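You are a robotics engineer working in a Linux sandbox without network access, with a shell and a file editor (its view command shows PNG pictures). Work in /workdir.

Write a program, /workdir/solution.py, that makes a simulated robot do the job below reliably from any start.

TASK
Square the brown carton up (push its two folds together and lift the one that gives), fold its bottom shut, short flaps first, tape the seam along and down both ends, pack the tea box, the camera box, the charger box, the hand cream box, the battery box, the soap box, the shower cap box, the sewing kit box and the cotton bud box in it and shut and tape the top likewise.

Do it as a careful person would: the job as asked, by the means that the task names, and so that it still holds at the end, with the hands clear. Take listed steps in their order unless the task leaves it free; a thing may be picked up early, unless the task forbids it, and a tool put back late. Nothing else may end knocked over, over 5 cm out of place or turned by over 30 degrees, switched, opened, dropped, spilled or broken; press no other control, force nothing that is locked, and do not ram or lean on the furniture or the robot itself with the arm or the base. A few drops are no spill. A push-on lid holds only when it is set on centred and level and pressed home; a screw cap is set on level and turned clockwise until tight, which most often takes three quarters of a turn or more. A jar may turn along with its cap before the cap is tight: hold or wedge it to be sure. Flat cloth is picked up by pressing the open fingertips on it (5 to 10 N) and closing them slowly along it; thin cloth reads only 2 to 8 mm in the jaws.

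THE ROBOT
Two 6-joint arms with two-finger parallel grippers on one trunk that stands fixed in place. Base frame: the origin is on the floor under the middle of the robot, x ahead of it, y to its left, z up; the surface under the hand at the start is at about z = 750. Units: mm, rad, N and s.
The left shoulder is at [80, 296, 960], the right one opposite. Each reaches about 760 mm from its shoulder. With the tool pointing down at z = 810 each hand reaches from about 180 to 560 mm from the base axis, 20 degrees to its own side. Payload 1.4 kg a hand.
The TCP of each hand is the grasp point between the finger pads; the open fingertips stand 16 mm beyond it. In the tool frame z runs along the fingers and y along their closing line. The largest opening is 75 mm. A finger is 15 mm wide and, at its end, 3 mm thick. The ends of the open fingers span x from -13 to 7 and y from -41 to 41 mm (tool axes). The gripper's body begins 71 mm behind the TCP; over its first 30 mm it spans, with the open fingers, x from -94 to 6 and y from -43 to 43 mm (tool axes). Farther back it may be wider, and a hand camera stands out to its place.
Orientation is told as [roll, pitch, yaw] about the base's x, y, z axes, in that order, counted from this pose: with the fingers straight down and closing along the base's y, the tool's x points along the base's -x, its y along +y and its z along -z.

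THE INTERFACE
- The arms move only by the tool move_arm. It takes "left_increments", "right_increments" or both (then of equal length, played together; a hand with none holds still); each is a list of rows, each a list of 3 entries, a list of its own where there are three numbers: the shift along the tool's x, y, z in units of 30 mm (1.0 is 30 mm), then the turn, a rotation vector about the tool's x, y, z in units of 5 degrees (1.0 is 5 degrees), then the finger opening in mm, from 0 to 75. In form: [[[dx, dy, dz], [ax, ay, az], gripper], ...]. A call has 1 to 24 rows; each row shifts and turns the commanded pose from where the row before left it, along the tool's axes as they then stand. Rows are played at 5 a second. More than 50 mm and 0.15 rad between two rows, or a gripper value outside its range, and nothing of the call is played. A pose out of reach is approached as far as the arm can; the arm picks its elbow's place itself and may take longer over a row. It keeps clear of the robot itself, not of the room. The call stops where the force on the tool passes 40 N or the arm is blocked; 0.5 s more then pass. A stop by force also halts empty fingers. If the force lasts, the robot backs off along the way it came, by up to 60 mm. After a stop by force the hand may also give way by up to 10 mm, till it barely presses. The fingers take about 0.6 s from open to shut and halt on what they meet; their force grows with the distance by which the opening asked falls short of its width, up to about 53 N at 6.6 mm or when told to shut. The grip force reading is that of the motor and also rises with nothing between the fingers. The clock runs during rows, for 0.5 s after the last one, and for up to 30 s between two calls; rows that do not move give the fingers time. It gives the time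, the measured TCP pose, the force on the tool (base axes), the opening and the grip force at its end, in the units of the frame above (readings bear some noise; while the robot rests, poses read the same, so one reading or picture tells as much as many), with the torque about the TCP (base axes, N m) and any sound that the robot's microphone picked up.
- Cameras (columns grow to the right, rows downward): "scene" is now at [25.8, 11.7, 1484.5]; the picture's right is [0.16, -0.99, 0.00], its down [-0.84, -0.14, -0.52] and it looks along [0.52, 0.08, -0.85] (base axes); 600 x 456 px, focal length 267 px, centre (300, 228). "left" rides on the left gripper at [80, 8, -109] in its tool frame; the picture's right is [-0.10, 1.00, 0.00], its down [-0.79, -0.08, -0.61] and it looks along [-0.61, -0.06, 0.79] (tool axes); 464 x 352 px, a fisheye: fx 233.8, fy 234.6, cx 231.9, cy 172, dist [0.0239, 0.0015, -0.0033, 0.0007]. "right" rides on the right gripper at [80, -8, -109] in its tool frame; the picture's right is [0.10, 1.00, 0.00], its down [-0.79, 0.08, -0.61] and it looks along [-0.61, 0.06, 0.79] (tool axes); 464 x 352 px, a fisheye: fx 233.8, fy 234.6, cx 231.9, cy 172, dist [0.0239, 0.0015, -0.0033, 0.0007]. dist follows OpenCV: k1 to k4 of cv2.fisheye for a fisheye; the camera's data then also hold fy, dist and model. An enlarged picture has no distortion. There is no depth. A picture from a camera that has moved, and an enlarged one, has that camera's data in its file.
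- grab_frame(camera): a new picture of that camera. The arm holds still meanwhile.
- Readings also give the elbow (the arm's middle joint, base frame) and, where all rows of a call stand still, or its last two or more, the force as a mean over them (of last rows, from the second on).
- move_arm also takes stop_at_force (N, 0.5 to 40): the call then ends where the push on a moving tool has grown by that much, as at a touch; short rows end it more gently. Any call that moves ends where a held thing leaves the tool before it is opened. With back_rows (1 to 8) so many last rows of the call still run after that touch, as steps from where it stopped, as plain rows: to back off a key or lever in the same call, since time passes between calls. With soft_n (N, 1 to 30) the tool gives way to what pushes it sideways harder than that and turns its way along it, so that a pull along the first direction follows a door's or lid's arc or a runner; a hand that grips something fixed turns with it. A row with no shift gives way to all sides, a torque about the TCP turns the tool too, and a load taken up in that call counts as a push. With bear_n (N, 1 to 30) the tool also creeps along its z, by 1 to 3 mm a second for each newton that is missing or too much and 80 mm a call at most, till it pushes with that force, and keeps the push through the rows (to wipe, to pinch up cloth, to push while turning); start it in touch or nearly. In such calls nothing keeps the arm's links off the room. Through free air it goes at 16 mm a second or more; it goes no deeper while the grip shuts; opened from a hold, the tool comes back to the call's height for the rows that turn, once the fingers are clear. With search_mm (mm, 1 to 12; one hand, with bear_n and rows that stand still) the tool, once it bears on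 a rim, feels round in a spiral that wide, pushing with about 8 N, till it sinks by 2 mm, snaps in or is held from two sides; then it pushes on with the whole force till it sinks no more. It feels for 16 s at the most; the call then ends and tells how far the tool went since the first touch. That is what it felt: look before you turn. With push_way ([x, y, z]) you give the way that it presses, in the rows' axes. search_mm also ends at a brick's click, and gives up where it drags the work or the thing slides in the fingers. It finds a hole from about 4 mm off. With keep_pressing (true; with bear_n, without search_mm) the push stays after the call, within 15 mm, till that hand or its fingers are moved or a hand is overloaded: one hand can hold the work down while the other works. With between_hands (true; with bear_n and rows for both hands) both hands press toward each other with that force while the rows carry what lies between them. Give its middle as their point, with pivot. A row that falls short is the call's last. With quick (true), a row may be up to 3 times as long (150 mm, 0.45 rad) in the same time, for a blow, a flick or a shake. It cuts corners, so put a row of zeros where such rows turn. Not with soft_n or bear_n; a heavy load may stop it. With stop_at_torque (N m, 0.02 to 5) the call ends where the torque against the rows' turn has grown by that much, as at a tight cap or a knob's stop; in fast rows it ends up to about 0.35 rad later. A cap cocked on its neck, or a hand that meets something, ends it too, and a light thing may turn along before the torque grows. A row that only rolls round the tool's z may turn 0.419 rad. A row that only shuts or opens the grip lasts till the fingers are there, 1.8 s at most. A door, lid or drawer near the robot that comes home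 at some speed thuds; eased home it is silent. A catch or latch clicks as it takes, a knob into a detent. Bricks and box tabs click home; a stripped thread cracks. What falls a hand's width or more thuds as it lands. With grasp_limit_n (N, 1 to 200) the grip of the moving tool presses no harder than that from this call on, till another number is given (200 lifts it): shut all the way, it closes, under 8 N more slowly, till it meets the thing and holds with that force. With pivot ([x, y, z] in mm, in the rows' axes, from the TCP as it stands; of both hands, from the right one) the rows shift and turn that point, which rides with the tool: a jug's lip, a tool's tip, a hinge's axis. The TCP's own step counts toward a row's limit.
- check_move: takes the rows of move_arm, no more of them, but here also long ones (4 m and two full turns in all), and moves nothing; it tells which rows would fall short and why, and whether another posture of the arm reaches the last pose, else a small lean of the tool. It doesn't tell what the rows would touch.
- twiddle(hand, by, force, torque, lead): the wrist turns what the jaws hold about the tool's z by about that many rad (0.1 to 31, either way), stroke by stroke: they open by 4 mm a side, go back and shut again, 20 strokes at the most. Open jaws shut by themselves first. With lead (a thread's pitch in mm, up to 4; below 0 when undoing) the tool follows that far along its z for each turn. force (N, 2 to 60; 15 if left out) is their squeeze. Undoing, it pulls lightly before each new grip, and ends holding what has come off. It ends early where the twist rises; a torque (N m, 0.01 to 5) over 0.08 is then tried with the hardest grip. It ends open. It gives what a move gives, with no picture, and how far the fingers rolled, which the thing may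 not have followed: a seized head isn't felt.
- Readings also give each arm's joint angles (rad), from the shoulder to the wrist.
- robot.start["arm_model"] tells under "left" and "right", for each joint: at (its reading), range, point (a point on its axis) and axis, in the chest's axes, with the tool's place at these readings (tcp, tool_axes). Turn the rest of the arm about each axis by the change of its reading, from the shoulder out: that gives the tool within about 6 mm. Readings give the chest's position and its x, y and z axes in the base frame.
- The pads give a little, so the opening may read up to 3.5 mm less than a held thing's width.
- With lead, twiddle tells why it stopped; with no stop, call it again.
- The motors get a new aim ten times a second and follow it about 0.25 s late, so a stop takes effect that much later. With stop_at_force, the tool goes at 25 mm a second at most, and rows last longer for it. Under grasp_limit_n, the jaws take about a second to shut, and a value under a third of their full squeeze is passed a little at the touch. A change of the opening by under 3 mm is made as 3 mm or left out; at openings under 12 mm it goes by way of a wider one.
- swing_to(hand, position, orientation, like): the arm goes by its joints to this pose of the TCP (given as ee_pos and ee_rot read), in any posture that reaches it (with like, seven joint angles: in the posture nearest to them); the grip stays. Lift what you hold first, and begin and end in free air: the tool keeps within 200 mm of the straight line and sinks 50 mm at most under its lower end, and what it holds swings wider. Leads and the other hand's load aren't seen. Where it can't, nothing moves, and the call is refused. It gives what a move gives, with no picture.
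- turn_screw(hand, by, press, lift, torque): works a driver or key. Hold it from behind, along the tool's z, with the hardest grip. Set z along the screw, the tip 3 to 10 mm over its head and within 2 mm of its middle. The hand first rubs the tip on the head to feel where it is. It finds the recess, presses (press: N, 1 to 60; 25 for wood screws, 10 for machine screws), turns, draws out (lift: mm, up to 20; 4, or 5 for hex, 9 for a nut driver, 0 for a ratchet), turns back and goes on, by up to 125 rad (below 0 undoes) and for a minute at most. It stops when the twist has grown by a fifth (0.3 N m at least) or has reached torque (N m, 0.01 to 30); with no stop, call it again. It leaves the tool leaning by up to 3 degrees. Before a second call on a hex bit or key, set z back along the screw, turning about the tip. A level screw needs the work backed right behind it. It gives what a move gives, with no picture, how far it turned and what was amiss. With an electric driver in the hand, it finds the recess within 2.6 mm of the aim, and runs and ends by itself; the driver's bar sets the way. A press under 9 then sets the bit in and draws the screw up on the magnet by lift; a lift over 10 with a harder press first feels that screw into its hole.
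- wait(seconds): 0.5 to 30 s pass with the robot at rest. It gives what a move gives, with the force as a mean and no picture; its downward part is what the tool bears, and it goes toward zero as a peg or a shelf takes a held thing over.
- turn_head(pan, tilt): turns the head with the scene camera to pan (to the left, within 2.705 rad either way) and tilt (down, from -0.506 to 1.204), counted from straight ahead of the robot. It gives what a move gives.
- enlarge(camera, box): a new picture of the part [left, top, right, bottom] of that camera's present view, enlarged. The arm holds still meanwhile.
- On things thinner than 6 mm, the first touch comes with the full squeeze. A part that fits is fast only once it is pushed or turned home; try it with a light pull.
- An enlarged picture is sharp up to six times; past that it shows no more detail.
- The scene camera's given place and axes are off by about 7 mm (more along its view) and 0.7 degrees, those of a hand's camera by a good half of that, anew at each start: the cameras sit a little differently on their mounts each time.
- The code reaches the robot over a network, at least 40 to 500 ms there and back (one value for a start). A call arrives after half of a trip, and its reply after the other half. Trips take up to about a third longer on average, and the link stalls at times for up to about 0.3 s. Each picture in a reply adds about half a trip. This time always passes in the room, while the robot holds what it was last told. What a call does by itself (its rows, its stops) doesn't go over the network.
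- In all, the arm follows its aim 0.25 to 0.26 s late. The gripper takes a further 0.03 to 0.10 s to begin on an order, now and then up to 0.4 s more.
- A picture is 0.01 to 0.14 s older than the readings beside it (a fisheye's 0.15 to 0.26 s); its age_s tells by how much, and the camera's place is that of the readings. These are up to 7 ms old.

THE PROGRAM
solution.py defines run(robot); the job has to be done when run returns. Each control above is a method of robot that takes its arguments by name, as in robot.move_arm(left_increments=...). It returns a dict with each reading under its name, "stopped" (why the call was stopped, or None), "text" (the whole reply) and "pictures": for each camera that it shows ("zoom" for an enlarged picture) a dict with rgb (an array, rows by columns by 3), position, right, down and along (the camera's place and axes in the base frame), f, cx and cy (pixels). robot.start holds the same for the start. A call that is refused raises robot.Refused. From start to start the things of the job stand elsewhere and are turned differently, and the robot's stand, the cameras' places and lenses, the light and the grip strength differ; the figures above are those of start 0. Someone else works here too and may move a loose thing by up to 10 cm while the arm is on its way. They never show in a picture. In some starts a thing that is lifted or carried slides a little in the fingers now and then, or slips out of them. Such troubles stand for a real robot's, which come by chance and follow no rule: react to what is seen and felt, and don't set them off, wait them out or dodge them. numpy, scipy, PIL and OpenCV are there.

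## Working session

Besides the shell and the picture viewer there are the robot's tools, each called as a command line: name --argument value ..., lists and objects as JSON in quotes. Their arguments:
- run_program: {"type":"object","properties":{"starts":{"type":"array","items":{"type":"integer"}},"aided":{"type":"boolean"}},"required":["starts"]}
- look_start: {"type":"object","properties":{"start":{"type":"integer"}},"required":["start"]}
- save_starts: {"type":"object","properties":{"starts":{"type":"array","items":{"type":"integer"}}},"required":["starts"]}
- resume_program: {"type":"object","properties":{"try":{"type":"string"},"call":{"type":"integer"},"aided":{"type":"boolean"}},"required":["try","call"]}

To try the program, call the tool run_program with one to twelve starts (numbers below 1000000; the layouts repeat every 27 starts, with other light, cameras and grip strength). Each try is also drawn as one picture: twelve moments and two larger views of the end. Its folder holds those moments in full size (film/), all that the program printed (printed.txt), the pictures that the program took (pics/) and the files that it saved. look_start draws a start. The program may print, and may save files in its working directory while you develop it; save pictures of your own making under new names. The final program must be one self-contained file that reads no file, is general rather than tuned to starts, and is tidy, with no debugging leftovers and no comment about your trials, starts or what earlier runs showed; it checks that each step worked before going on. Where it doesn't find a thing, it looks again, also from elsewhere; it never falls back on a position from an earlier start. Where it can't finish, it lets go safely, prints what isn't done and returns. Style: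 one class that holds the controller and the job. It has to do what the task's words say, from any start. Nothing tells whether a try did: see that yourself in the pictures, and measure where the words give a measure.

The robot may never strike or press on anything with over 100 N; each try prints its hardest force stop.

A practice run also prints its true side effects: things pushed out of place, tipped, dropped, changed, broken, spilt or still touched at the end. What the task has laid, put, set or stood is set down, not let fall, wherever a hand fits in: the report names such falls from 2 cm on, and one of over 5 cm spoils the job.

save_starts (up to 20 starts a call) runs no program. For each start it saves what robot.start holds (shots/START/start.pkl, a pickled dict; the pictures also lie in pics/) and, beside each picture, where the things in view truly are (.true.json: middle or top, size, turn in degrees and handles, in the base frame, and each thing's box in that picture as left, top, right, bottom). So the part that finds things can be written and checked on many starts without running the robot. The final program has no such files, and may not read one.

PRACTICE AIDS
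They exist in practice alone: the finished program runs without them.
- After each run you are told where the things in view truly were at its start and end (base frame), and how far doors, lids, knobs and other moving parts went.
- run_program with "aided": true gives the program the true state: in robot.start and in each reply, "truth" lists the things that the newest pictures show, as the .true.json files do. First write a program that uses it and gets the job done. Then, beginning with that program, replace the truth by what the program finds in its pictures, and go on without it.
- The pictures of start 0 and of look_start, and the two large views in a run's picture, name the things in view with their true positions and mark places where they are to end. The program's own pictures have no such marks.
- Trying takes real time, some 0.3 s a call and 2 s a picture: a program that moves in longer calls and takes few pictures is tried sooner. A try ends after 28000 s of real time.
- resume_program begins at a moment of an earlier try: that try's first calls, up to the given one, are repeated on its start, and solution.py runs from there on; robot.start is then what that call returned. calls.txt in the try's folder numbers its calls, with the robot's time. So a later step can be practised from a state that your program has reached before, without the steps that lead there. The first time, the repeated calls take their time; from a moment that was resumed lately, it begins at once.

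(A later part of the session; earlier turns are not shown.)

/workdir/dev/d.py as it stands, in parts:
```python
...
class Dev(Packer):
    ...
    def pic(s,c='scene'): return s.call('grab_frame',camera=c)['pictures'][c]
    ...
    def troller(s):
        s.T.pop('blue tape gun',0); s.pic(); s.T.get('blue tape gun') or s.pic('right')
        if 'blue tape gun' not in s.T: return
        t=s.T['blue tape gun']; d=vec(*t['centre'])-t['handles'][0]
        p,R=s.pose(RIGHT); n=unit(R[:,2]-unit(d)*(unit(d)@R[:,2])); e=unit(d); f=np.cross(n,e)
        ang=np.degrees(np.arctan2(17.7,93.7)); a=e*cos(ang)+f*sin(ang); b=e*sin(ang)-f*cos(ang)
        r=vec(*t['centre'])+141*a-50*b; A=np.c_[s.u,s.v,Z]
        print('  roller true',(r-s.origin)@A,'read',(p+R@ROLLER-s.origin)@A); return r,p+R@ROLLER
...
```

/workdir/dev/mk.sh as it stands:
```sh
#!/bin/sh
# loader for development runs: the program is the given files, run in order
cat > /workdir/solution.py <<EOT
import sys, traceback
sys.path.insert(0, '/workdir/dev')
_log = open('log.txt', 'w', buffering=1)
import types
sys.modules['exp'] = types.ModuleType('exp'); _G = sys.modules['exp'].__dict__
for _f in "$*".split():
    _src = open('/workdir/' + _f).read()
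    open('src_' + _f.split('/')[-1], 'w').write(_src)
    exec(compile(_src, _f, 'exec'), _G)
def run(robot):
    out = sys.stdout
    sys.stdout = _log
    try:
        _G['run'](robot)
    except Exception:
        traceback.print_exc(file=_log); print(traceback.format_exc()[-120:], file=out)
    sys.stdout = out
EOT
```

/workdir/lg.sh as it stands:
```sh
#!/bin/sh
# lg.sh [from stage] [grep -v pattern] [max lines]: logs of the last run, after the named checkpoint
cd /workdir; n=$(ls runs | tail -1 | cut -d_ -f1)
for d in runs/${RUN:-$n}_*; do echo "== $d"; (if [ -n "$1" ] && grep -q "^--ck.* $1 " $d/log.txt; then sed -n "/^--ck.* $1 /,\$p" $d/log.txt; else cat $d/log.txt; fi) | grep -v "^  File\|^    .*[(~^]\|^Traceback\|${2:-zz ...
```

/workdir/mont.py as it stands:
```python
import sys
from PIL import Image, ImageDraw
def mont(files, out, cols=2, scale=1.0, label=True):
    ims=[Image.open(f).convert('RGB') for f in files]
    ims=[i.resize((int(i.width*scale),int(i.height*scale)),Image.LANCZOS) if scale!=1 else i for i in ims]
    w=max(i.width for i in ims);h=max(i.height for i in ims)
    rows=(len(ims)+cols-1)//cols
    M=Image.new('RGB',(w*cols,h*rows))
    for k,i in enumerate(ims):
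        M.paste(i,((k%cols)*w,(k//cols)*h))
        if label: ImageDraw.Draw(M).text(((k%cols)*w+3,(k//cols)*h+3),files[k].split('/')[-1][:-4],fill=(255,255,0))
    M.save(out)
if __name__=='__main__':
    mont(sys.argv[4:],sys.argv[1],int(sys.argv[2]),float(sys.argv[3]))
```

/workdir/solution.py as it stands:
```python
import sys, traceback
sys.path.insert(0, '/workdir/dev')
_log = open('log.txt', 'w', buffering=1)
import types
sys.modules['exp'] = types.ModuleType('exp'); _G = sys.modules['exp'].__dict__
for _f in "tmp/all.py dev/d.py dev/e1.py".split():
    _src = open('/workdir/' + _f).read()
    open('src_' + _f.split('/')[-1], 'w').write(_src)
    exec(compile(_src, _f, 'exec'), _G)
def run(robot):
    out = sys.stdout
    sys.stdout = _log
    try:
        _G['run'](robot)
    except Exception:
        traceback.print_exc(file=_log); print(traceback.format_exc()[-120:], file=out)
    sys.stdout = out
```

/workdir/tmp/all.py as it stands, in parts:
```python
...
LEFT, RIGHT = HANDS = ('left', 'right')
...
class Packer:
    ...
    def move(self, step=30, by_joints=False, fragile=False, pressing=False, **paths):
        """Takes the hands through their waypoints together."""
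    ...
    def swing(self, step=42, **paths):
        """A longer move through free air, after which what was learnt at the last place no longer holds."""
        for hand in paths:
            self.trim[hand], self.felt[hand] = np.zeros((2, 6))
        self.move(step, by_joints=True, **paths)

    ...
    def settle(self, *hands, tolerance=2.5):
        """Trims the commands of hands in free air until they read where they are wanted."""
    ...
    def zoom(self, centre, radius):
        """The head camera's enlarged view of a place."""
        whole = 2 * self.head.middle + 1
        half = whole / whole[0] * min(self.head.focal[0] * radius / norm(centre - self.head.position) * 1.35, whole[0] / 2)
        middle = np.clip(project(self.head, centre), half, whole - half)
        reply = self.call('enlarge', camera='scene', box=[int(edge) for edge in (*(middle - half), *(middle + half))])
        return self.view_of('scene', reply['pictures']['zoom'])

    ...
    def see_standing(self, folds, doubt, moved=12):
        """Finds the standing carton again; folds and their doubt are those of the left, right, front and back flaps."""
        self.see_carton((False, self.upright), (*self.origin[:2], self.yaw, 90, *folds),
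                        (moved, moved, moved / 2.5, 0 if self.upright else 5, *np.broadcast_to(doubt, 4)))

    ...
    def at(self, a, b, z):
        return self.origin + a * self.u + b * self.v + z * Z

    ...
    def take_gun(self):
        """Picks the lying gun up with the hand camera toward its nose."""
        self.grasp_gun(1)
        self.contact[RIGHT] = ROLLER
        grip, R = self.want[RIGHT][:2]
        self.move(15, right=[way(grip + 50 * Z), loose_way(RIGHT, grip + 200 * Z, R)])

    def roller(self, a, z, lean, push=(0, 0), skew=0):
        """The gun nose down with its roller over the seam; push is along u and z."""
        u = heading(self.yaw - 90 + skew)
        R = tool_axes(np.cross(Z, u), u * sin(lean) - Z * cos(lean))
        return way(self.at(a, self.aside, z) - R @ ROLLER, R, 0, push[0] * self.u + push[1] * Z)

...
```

```bash
cd /workdir && ./lg.sh lying "^[0-9]* \(tape\|settle\|see_gun\|grasp_gun\|take_gun\|put_gun\|release_g\|park\) " 40
```

```text
== runs/107_start0
--ck 158 lying t 253.6
167 carton 460 -117 11 88 in=0.97 ar=0.00 err=[-1.  2.] -1.3 sh2
--ck 167 stand t 277.9
175 carton 453 -121 14 85 2 21 1 -3 in=0.96 ar=0.07 err=[-3. -0.] -0.4 sh0 rb21
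183 carton 453 -120 15 84 20 21 -1 -3 in=0.96 ar=0.07 err=[-3. -0.] -0.4 sh0 rb21
--ck 183 creased t 309.5
  186 right mid=461,-119,886 y12 phi90 r0 sh88 lb21 rb120
  189 left mid=462,-128,886 y15 phi90 r0 sh87 lb70 rb75
  192 left mid=466,-140,886 y16 phi90 r-0 sh88 lb96
--ck 193 short t 324.8
194 carton 463 -141 16 88 85 85 0 2 in=0.96 ar=0.05 err=[-3. -0.] -0.5 sh0 lb96
  197 back 43 mid=464,-141,886 y18 phi90 r0 sh88 Bb38 lb102
  200 back 76 mid=461,-142,889 y16 phi89 r1 sh88 Bb71 lb88
  204 R on mid=459,-141,886 y16 phi90 r0 sh88 Bb78 lb89 rb90
  206 released mid=457,-141,886 y16 phi90 r0 sh88 Bb75 lb88 rb89
  208 back flat mid=455,-142,886 y16 phi90 r0 sh88 Bb90 lb90 rb90
211 carton 455 -144 15 88 90 88 0 92 in=0.96 ar=0.00 err=[-1. -2.] -0.7 sh0 Bb90 lb90 rb90
  213 front mid=458,-141,886 y14 phi90 r-0 sh89 Bb90 fb74 lb90
  215 swivelled mid=423,-155,886 y26 phi90 r-0 sh88 Bb90 fb75 lb90
219 carton 423 -155 25 89 90 90 41 90 in=0.96 ar=0.00 err=[-3. -0.] -0.4 sh1 Bb90 fb41 lb90
224 carton 424 -155 25 88 90 90 86 89 in=0.96 ar=0.00 err=[-4. -0.] -0.1 sh0 Bb90 fb90 lb90
--ck 224 long t 377.4
228 gun [ 401. -589.] 30 m=0.61 None
  roller true [159.8 -11.2  19.4] read [163.5  -8.   18.8]
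  256 top mid=428,-154,886 y26 phi90 r-0 sh88 Bb90 fb90 lb90
  263 far edge mid=427,-154,886 y26 phi90 r-0 sh88 Bb90 lb90
  roller true [-105.   -18.5   17.5] read [-105.    -9.2   19.3]
TEXT 266 the left forearm leant on something, up to 4 N
  274 down mid=429,-159,886 y26 phi90 r-0 sh91 Bb90 fb53 lb90
  roller true [-131.2  -17.8  -70.2] read [-131.   -10.1  -66.8]
--ck 287 taped t 474.4
== runs/107_start12
--ck 204 lying t 380.3
213 carton 453 -118 10 90 0 0 2 0 in=0.96 ar=0.00 err=[-0.  3.] -0.3 sh2
--ck 213 stand t 407.9
221 carton 451 -120 12 87 2 20 1 -2 in=0.94 ar=0.06 err=[-1.  3.] 0.2 sh1 rb21
230 carton 452 -123 14 86 21 20 0 -2 in=0.94 ar=0.07 err=[-2.  2.] 0.1 sh0 rb21
--ck 230 creased t 445.3
  233 right mid=454,-125,886 y12 phi90 r-0 sh88 lb21 rb117
  236 left mid=455,-130,886 y14 phi90 r0 sh87 lb75 rb76
  239 left mid=455,-130,886 y14 phi90 r-0 sh88 lb90
--ck 240 short t 463.7
241 carton 453 -128 14 88 85 85 0 -4 in=0.96 ar=0.02 err=[-2.  2.] 0.3 sh0 lb90
  244 back 43 mid=452,-130,886 y15 phi90 r-0 sh88 Bb38 lb92
  247 back 76 mid=450,-131,887 y14 phi90 r0 sh88 Bb72 lb88
  251 R on mid=448,-131,886 y14 phi90 r0 sh88 Bb78 lb89 rb90
  253 released mid=448,-131,886 y14 phi90 r0 sh88 Bb75 lb88 rb89
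  255 back flat mid=447,-132,886 y14 phi90 r0 sh88 Bb90 lb90 rb90
258 carton 448 -130 13 88 90 90 0 91 in=0.93 ar=0.00 err=[0. 2.] -0.2 sh1 Bb90 lb90 rb90
  260 front mid=450,-131,886 y12 phi90 r-0 sh89 Bb90 fb74 lb90
  262 swivelled mid=412,-145,886 y26 phi90 r-0 sh88 Bb90 fb75 lb90
266 carton 413 -143 26 89 90 90 39 90 in=0.96 ar=0.00 err=[-1.  3.] 0.1 sh1 Bb90 fb42 lb90
271 carton 413 -143 26 88 90 90 84 88 in=0.96 ar=0.00 err=[-2.  2.] 0.3 sh0 Bb90 fb90 lb90
--ck 271 long t 525.3
275 gun [ 353. -642.] 20 m=0.61 None
  roller true [163.7   1.3  17.5] read [166.4  -5.   21. ]
  301 top mid=416,-144,886 y26 phi90 r-0 sh88 Bb90 fb90 lb90 rb90
  308 far edge mid=415,-144,886 y26 phi90 r-0 sh88 Bb90 fb90 lb90 rb90
  roller true [-102.7    1.9   18.3] read [-106.4   -7.1   18.5]
  319 down mid=417,-143,886 y26 phi90 r-0 sh88 Bb90 fb90 lb90
  roller true [-136.7   18.1  -21.9] read [-137.5   10.3  -22.4]
--ck 332 taped t 638.2
== runs/107_start2
--ck 341 lying t 487.2
350 carton 452 -116 10 91 0 0 4 0 in=0.97 ar=0.03 err=[-2.  3.] -0.7 sh2
--ck 350 stand t 512.2
358 carton 451 -120 14 86 1 21 0 -1 in=0.95 ar=0.09 err=[-3.  1.] 0.2 sh0 rb21
366 carton 453 -120 15 85 21 21 -1 -1 in=0.96 ar=0.09 err=[-4.  1.] 0.3 sh0 rb21
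--ck 366 creased t 543.4
  369 right mid=457,-123,886 y14 phi90 r0 sh88 lb21 rb116
  372 left mid=459,-126,886 y15 phi90 r0 sh87 lb73 rb73
  376 left mid=459,-125,886 y15 phi90 r0 sh88 lb85 rb85
--ck 377 short t 559.2
378 carton 456 -125 16 87 81 85 -3 -3 in=0.95 ar=0.01 err=[-4.  0.] 0.7 sh-0 lb85 rb85
  382 back 43 mid=457,-128,886 y15 phi90 r-0 sh89 Bb37 lb91
  385 back 76 mid=457,-131,886 y14 phi90 r0 sh88 Bb72 lb88
  389 R on mid=457,-131,886 y14 phi90 r0 sh88 Bb79 lb89 rb90
  391 released mid=455,-131,886 y14 phi90 r0 sh88 Bb76 lb88 rb89
  393 back flat mid=454,-131,886 y14 phi90 r0 sh88 Bb90 lb90 rb90
396 carton 452 -131 14 87 90 88 -2 91 in=0.95 ar=0.00 err=[-3. -0.] 0.2 sh-0 Bb90 lb90 rb90
  398 front mid=456,-129,886 y12 phi90 r-0 sh88 Bb90 fb75 lb90
  400 swivelled mid=420,-144,886 y25 phi90 r-0 sh88 Bb89 fb75 lb90
404 carton 419 -143 24 89 90 90 36 88 in=0.92 ar=0.01 err=[-3.  1.] 0.2 sh1 Bb89 fb41 lb90
409 carton 419 -143 24 89 90 90 88 90 in=0.94 ar=0.01 err=[-3.  1.] 0.2 sh1 Bb90 fb89 lb90
--ck 409 long t 611.9
413 gun [ 349. -648.] 20 m=0.44 None
  roller true [167.9  13.7  21.7] read [165.9  -4.4  21.3]
  442 top mid=423,-142,886 y24 phi90 r-0 sh88 Bb90 fb90 lb90
  449 far edge mid=423,-143,886 y24 phi90 r0 sh88 Bb90 fb90 lb90
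  roller true [-106.8   12.6   18.2] read [-109.3   -3.9   16.7]
  460 down mid=426,-141,886 y24 phi90 r-0 sh88 Bb90 lb90
  roller true [-136.3   30.6  -22. ] read [-136.3   11.5  -26.1]
--ck 473 taped t 709.8
== runs/107_start7
--ck 130 lying t 226.5
139 carton 481 -113 9 89 0 0 -8 0 in=0.96 ar=0.00 err=[ 9. -2.] -1.1 sh1
141 carton 454 -120 12 89 0 0 -5 0 in=0.94 ar=0.00 err=[ 6. -1.] -0.5 sh1
--ck 141 stand t 254.1
149 carton 452 -118 15 86 1 20 1 -2 in=0.96 ar=0.03 err=[ 2. -1.] -0.0 sh0 rb21
157 carton 452 -123 16 85 22 20 -1 -2 in=0.95 ar=0.04 err=[ 3. -1.] -0.0 sh0 rb21
--ck 157 creased t 287.1
  160 right mid=450,-122,886 y14 phi90 r0 sh88 lb21 rb117
  163 left mid=449,-127,886 y16 phi90 r0 sh87 lb73 rb74
  167 left mid=450,-127,886 y16 phi90 r-0 sh88 lb91
--ck 168 short t 304.5
169 carton 454 -129 16 88 86 85 -2 -1 in=0.96 ar=0.04 err=[ 4. -1.] -0.3 sh0 lb91
  174 back 43 mid=444,-129,886 y18 phi90 r-0 sh88 Bb40 lb92
  177 back 76 mid=439,-131,890 y16 phi88 r1 sh88 Bb72 lb88
  181 R on mid=438,-129,886 y17 phi90 r0 sh88 Bb80 lb89 rb90
  183 released mid=439,-129,886 y17 phi90 r0 sh88 Bb78 lb89 rb90
  185 back flat mid=438,-129,886 y17 phi90 r0 sh88 Bb90 lb90 rb90
188 carton 444 -132 16 88 90 88 -1 92 in=0.94 ar=0.02 err=[ 6. -3.] -0.6 sh-0 Bb90 lb90 rb90
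  190 front mid=437,-129,886 y17 phi90 r-0 sh88 Bb90 fb73 lb90
  192 swivelled mid=404,-140,886 y28 phi90 r-0 sh88 Bb90 fb74 lb90
196 carton 412 -141 27 89 90 90 42 90 in=0.95 ar=0.00 err=[ 5. -1.] -0.4 sh1 Bb90 fb40 lb90
201 carton 413 -141 28 88 90 90 86 89 in=0.95 ar=0.00 err=[ 4. -2.] -0.1 sh0 Bb90 fb90 lb90
--ck 201 long t 361.8
205 gun [ 409. -597.] 29 m=0.66 None
  roller true [159.    0.   18.5] read [166.5  -5.4  20.6]
  232 top mid=409,-138,886 y28 phi90 r-0 sh88 Bb90 fb90 lb90 rb90
  239 far edge mid=408,-139,886 y28 phi90 r-0 sh88 Bb90 fb90 lb90 rb90
  roller true [-104.     1.5   19.3] read [-102.9   -5.5   20.6]
  250 down mid=413,-137,886 y28 phi90 r-0 sh88 Bb90 fb90 lb90 rb90
  roller true [-143.2   26.6  -20.7] read [-136.3   15.2  -20.4]
--ck 263 taped t 464.4
```

```bash
cd /workdir && sed -n '/--ck 201/,$p' runs/107_start7/log.txt | grep -v "see_gun\|grasp_gun" | cut -c1-90; sed -n '/far edge/,/down/p' runs/107_start0/log.txt | cut -c1-70
```

```text
--ck 201 long t 361.8
205 gun [ 409. -597.] 29 m=0.66 None
208 take_gun R 431,-30,49 e1,-2,-2 F7,2,-3 o22
210 tape R 243,-2,68 e3,4,8 F5,2,-2 o22
211 tape R 167,-2,28 e2,4,8 F3,3,-1 o22
212 settle R 166,-4,23 e1,2,3 F2,1,-2 o22
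213 settle R 166,-5,21 e1,1,1 F1,1,-6 o22
  roller true [159.    0.   18.5] read [166.5  -5.4  20.6]
215 tape R 160,-10,-67 e0,-4,-5 F1,0,-1 o22
216 tape R 134,-9,-66 e0,-3,-4 F7,2,-4 o22
217 tape R 134,-9,-59 e0,-3,-4 F5,1,-7 o22
218 tape R 134,-9,-51 e0,-3,-3 F5,1,-7 o22
219 tape R 134,-9,-46 e0,-3,-5 F4,-1,-8 o22
220 tape R 134,-9,-39 e0,-3,-5 F5,0,-8 o22 rip
221 tape R 134,-9,-30 e0,-3,-3 F5,0,-8 o22
222 tape R 134,-9,-23 e0,-3,-3 F5,0,-7 o22 rip
223 tape R 134,-9,-17 e0,-3,-4 F4,1,-7 o22
224 tape R 134,-10,-11 e0,-4,-5 F6,0,-7 o22
225 tape R 118,-6,19 e6,0,0 F1,1,6 o22 rip
226 tape R 118,-7,19 e13,-1,0 F3,2,4 o22
227 tape R 118,-8,19 e20,-2,0 F5,2,4 o22
228 tape R 117,-9,19 e26,-3,0 F5,1,3 o22
229 tape R 107,-8,20 e23,-2,1 F3,3,4 o22
230 tape R 87,-6,20 e10,0,1 F3,3,5 o22 rip
231 tape R 80,-6,20 e10,0,1 F3,2,5 o22
232 tape R 48,-5,21 e8,1,2 F1,1,6 o22 rip
  232 top mid=409,-138,886 y28 phi90 r-0 sh88 Bb90 fb90 lb90 rb90
234 tape L -200,31,69 e0,1,-1 F4,1,2 o53
235 tape L -108,83,69 e1,2,-1 F-4,-6,-3 o0
236 tape L -79,65,25 e-1,1,0 F-1,0,2 o0
237 tape L -77,66,14 e1,2,7 F-2,1,21 o0
239 tape R -103,-5,21 e7,1,2 F2,-1,2 o22 rip, rip, rip rip
  239 far edge mid=408,-139,886 y28 phi90 r-0 sh88 Bb90 fb90 lb90 rb90
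  roller true [-104.     1.5   19.3] read [-102.9   -5.5   20.6]
242 tape R -136,-3,-6 e0,3,2 F-9,2,-3 o22 rip
243 tape R -136,-2,-15 e0,4,0 F-5,-2,-1 o22
244 tape R -136,-2,-20 e0,4,2 F-6,-1,1 o22 snap
245 tape R -136,1,-20 e0,7,9 F-5,-1,-1 o22
246 tape R -136,3,-20 e0,9,16 F-4,-2,3 o22
247 tape R -136,6,-20 e0,12,23 F-5,-1,4 o22
248 tape R -137,9,-20 e-1,15,30 F-5,-2,6 o22
249 tape R -137,12,-20 e-1,18,37 F-6,-1,6 o22
250 tape R -136,15,-20 e0,21,44 F-7,-3,9 o22
  250 down mid=413,-137,886 y28 phi90 r-0 sh88 Bb90 fb90 lb90 rb90
  roller true [-143.2   26.6  -20.7] read [-136.3   15.2  -20.4]
253 tape R -148,-6,-59 e9,0,-3 F2,-2,-4 o22
254 tape L -99,77,51 e2,0,-4 F0,-1,-3 o0
255 park L -471,136,133 e0,-2,0 F2,3,3 o0
256 tape R -164,-3,71 e1,3,1 F0,0,-8 o22
259 put_gun R 417,-30,51 e-1,-1,1 F-8,-3,-8 o22
260 put_gun R 418,-30,-100 e-2,-1,3 F1,0,-2 o22
261 release_g R 423,-28,-140 e3,1,9 F1,1,-1 o22
262 release_g R 390,-216,-122 e-3,1,-3 F5,2,-1 o60
263 release_g R 391,-215,-42 e-2,2,-2 F-3,0,-3 o60
--ck 263 taped t 464.4
  263 far edge mid=427,-154,886 y26 phi90 r-0 sh88 Bb90 lb90
  roller true [-105.   -18.5   17.5] read [-105.    -9.2   19.3]
TEXT 266 the left forearm leant on something, up to 4 N
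266 tape R -133,-11,-10 e3,-5,-2 F-9,3,-6 o22
267 tape R -132,-11,-17 e4,-5,-2 F-5,-1,-2 o22
268 tape R -132,-10,-25 e4,-4,-3 F-5,0,-1 o22
269 tape R -133,-10,-32 e3,-4,-3 F-4,0,-1 o22
270 tape R -132,-10,-39 e4,-4,-3 F-5,0,-1 o22
271 tape R -133,-9,-47 e3,-3,-4 F-4,0,-1 o22
272 tape R -131,-10,-54 e5,-4,-4 F-5,-2,-1 o22
273 tape R -131,-10,-60 e5,-4,-3 F-4,-2,-1 o22
274 tape R -131,-10,-67 e5,-4,-3 F-5,0,0 o22
  274 down mid=429,-159,886 y26 phi90 r-0 sh91 Bb90 fb53 lb90
```

```bash
cd /workdir
cat > dev/e2.py <<'E'
def run(robot):
    s=Dev(robot,'auto'); s.headroom=1065; roller=s.roller; s.aside=0
    s.see_standing((90,)*4,1); s.take_gun()
    s.swing(right=roller(240, 60, 12)); s.move(right=roller(165, 30, 12)); s.settle(RIGHT); s.troller()
    s.pic('left'); s.pic('right'); s.zoom(s.at(165,0,60),120)
    s.move(right=roller(100, 35, 12)); s.pic('left'); s.zoom(s.at(100,0,60),120)
    s.move(right=roller(140, 35, -15)); s.zoom(s.at(140,0,60),120)
E
dev/mk.sh tmp/all.py dev/d.py dev/e2.py
```

```text
(no output)
```

resume_program --try "runs/102_start2" --call 323 --aided true

```text
start 2: the program ran to its end; ended at 535 s after 23 calls; force stops 0; side effects: post carton back bottom is still touched; post carton front bottom is still touched; post gun is still touched; picture: runs/108_start2/film.png
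truly, at the start (base frame, mm): tea box middle [472.0, 274.0, 773.0], turned 117.0 degrees; brown carton inside top [455.0, -137.0, 838.0], turned -83.0 degrees; camera box middle [668.0, 70.0, 772.0], turned 149.0 degrees; charger box middle [589.0, 296.0, 767.0], turned -136.0 degrees; hand cream box middle [507.0, 61.0, 768.0], turned 39.0 degrees; battery box middle [697.0, -161.0, 764.0], turned -80.0 degrees; soap box middle [404.0, 134.0, 762.0], turned -99.0 degrees; shower cap box middle [693.0, -30.0, 762.0], turned 91.0 degrees; sewing kit box middle [715.0, 159.0, 760.0], turned 148.0 degrees; brown carton left bottom flap middle [406.0, -108.0, 759.0], turned to 0.0 degrees (shut 90.0, open 0.0); brown carton front bottom flap middle [406.0, -143.0, 752.0], turned to 0.0 degrees (shut 90.0, open 0.0); brown carton left wall middle [495.0, -96.0, 759.0], turned to 2.0 degrees (shut 90.0, open 0.0); brown carton back bottom flap middle [428.0, -311.0, 762.0], turned to 0.0 degrees (shut 90.0, open 0.0); brown carton back wall middle [521.0, -300.0, 762.0], turned to 178.0 degrees (shut 90.0, open 0.0); brown carton left top flap middle [584.0, -85.0, 759.0], turned to 0.0 degrees (shut 90.0, open 0.0); brown carton front top flap middle [592.0, -119.0, 752.0], turned to 0.0 degrees (shut 90.0, open 0.0)
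truly, at the end (base frame, mm): brown carton middle [355.0, -204.0, 886.0], turned -89.0 degrees; brown carton inside top [442.0, -203.0, 931.0], turned -89.0 degrees; camera box middle [668.0, 369.0, 772.0], turned -158.0 degrees; hand cream box middle [540.0, 373.0, 768.0], turned 8.0 degrees; soap box middle [404.0, 134.0, 762.0], turned -99.0 degrees; shower cap box middle [512.0, 134.0, 762.0], turned 161.0 degrees; sewing kit box middle [420.0, 372.0, 760.0], turned -171.0 degrees; brown carton left bottom flap middle [439.0, -128.0, 933.0], turned to 90.0 degrees (shut 90.0, open 0.0); blue tape gun middle [448.0, -431.0, 1080.0], turned 93.0 degrees; brown carton left wall middle [440.0, -84.0, 886.0], turned to 88.0 degrees (shut 90.0, open 0.0); brown carton front bottom flap middle [398.0, -204.0, 938.0], turned to 88.4 degrees (shut 90.0, open 0.0); brown carton back bottom flap middle [486.0, -209.0, 937.0], turned to 90.3 degrees (shut 90.0, open 0.0); brown carton back wall middle [529.0, -208.0, 886.0], turned to 92.0 degrees (shut 90.0, open 0.0); brown carton left top flap middle [440.0, -84.0, 797.0], turned to 0.0 degrees (shut 90.0, open 0.0); brown carton right bottom flap middle [444.0, -285.0, 933.0], turned to 90.0 degrees (shut 90.0, open 0.0); brown carton front top flap middle [355.0, -204.0, 793.0], turned to 0.2 degrees (shut 90.0, open 0.0)
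truly, parts that move: brown carton left bottom flap turns from 90 (shut) to 0 (open) degrees: 0 at the start, 0 to 90 on the way, 90 at the end; brown carton front bottom flap turns from 90 (shut) to 0 (open) degrees: 0 at the start, 0 to 88.4 on the way, 88.4 at the end; brown carton left wall turns from 90 (shut) to 0 (open) degrees: 2 at the start, 2 to 88 on the way, 88 at the end; brown carton back bottom flap turns from 90 (shut) to 0 (open) degrees: 0 at the start, 0 to 90.3 on the way, 90.3 at the end; brown carton back wall turns from 90 (shut) to 0 (open) degrees: 178 at the start, 92 to 178 on the way, 92 at the end; brown carton left top flap turns from 90 (shut) to 0 (open) degrees: 0 at the start, 0 to 0 on the way, 0 at the end; brown carton front top flap turns from 90 (shut) to 0 (open) degrees: 0 at the start, 0 to 0.2 on the way, 0.2 at the end; brown carton right bottom flap turns from 90 (shut) to 0 (open) degrees: 90 at the start, 90 to 90 on the way, 90 at the end
```

```bash
cd /workdir && ./lg.sh; d=$(ls -d runs/* | tail -1); python3 mont.py tmp/a.png 3 1 $(ls $d/pics/*.png | grep -v scene | tail -6)
```

```text
== runs/108_start2
324 carton 438 -206 1 88 90 90 90 90 in=0.95 ar=0.00 err=[-3.  0.] 0.3 sh-0 Bb90 fb88 lb90 rb90
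328 gun [ 354. -646.] 21 m=0.38 err=[-4. -5.] 1 tilt=0
  roller true [167.1   9.9  31.8] read [166.    1.7  30.1]
```

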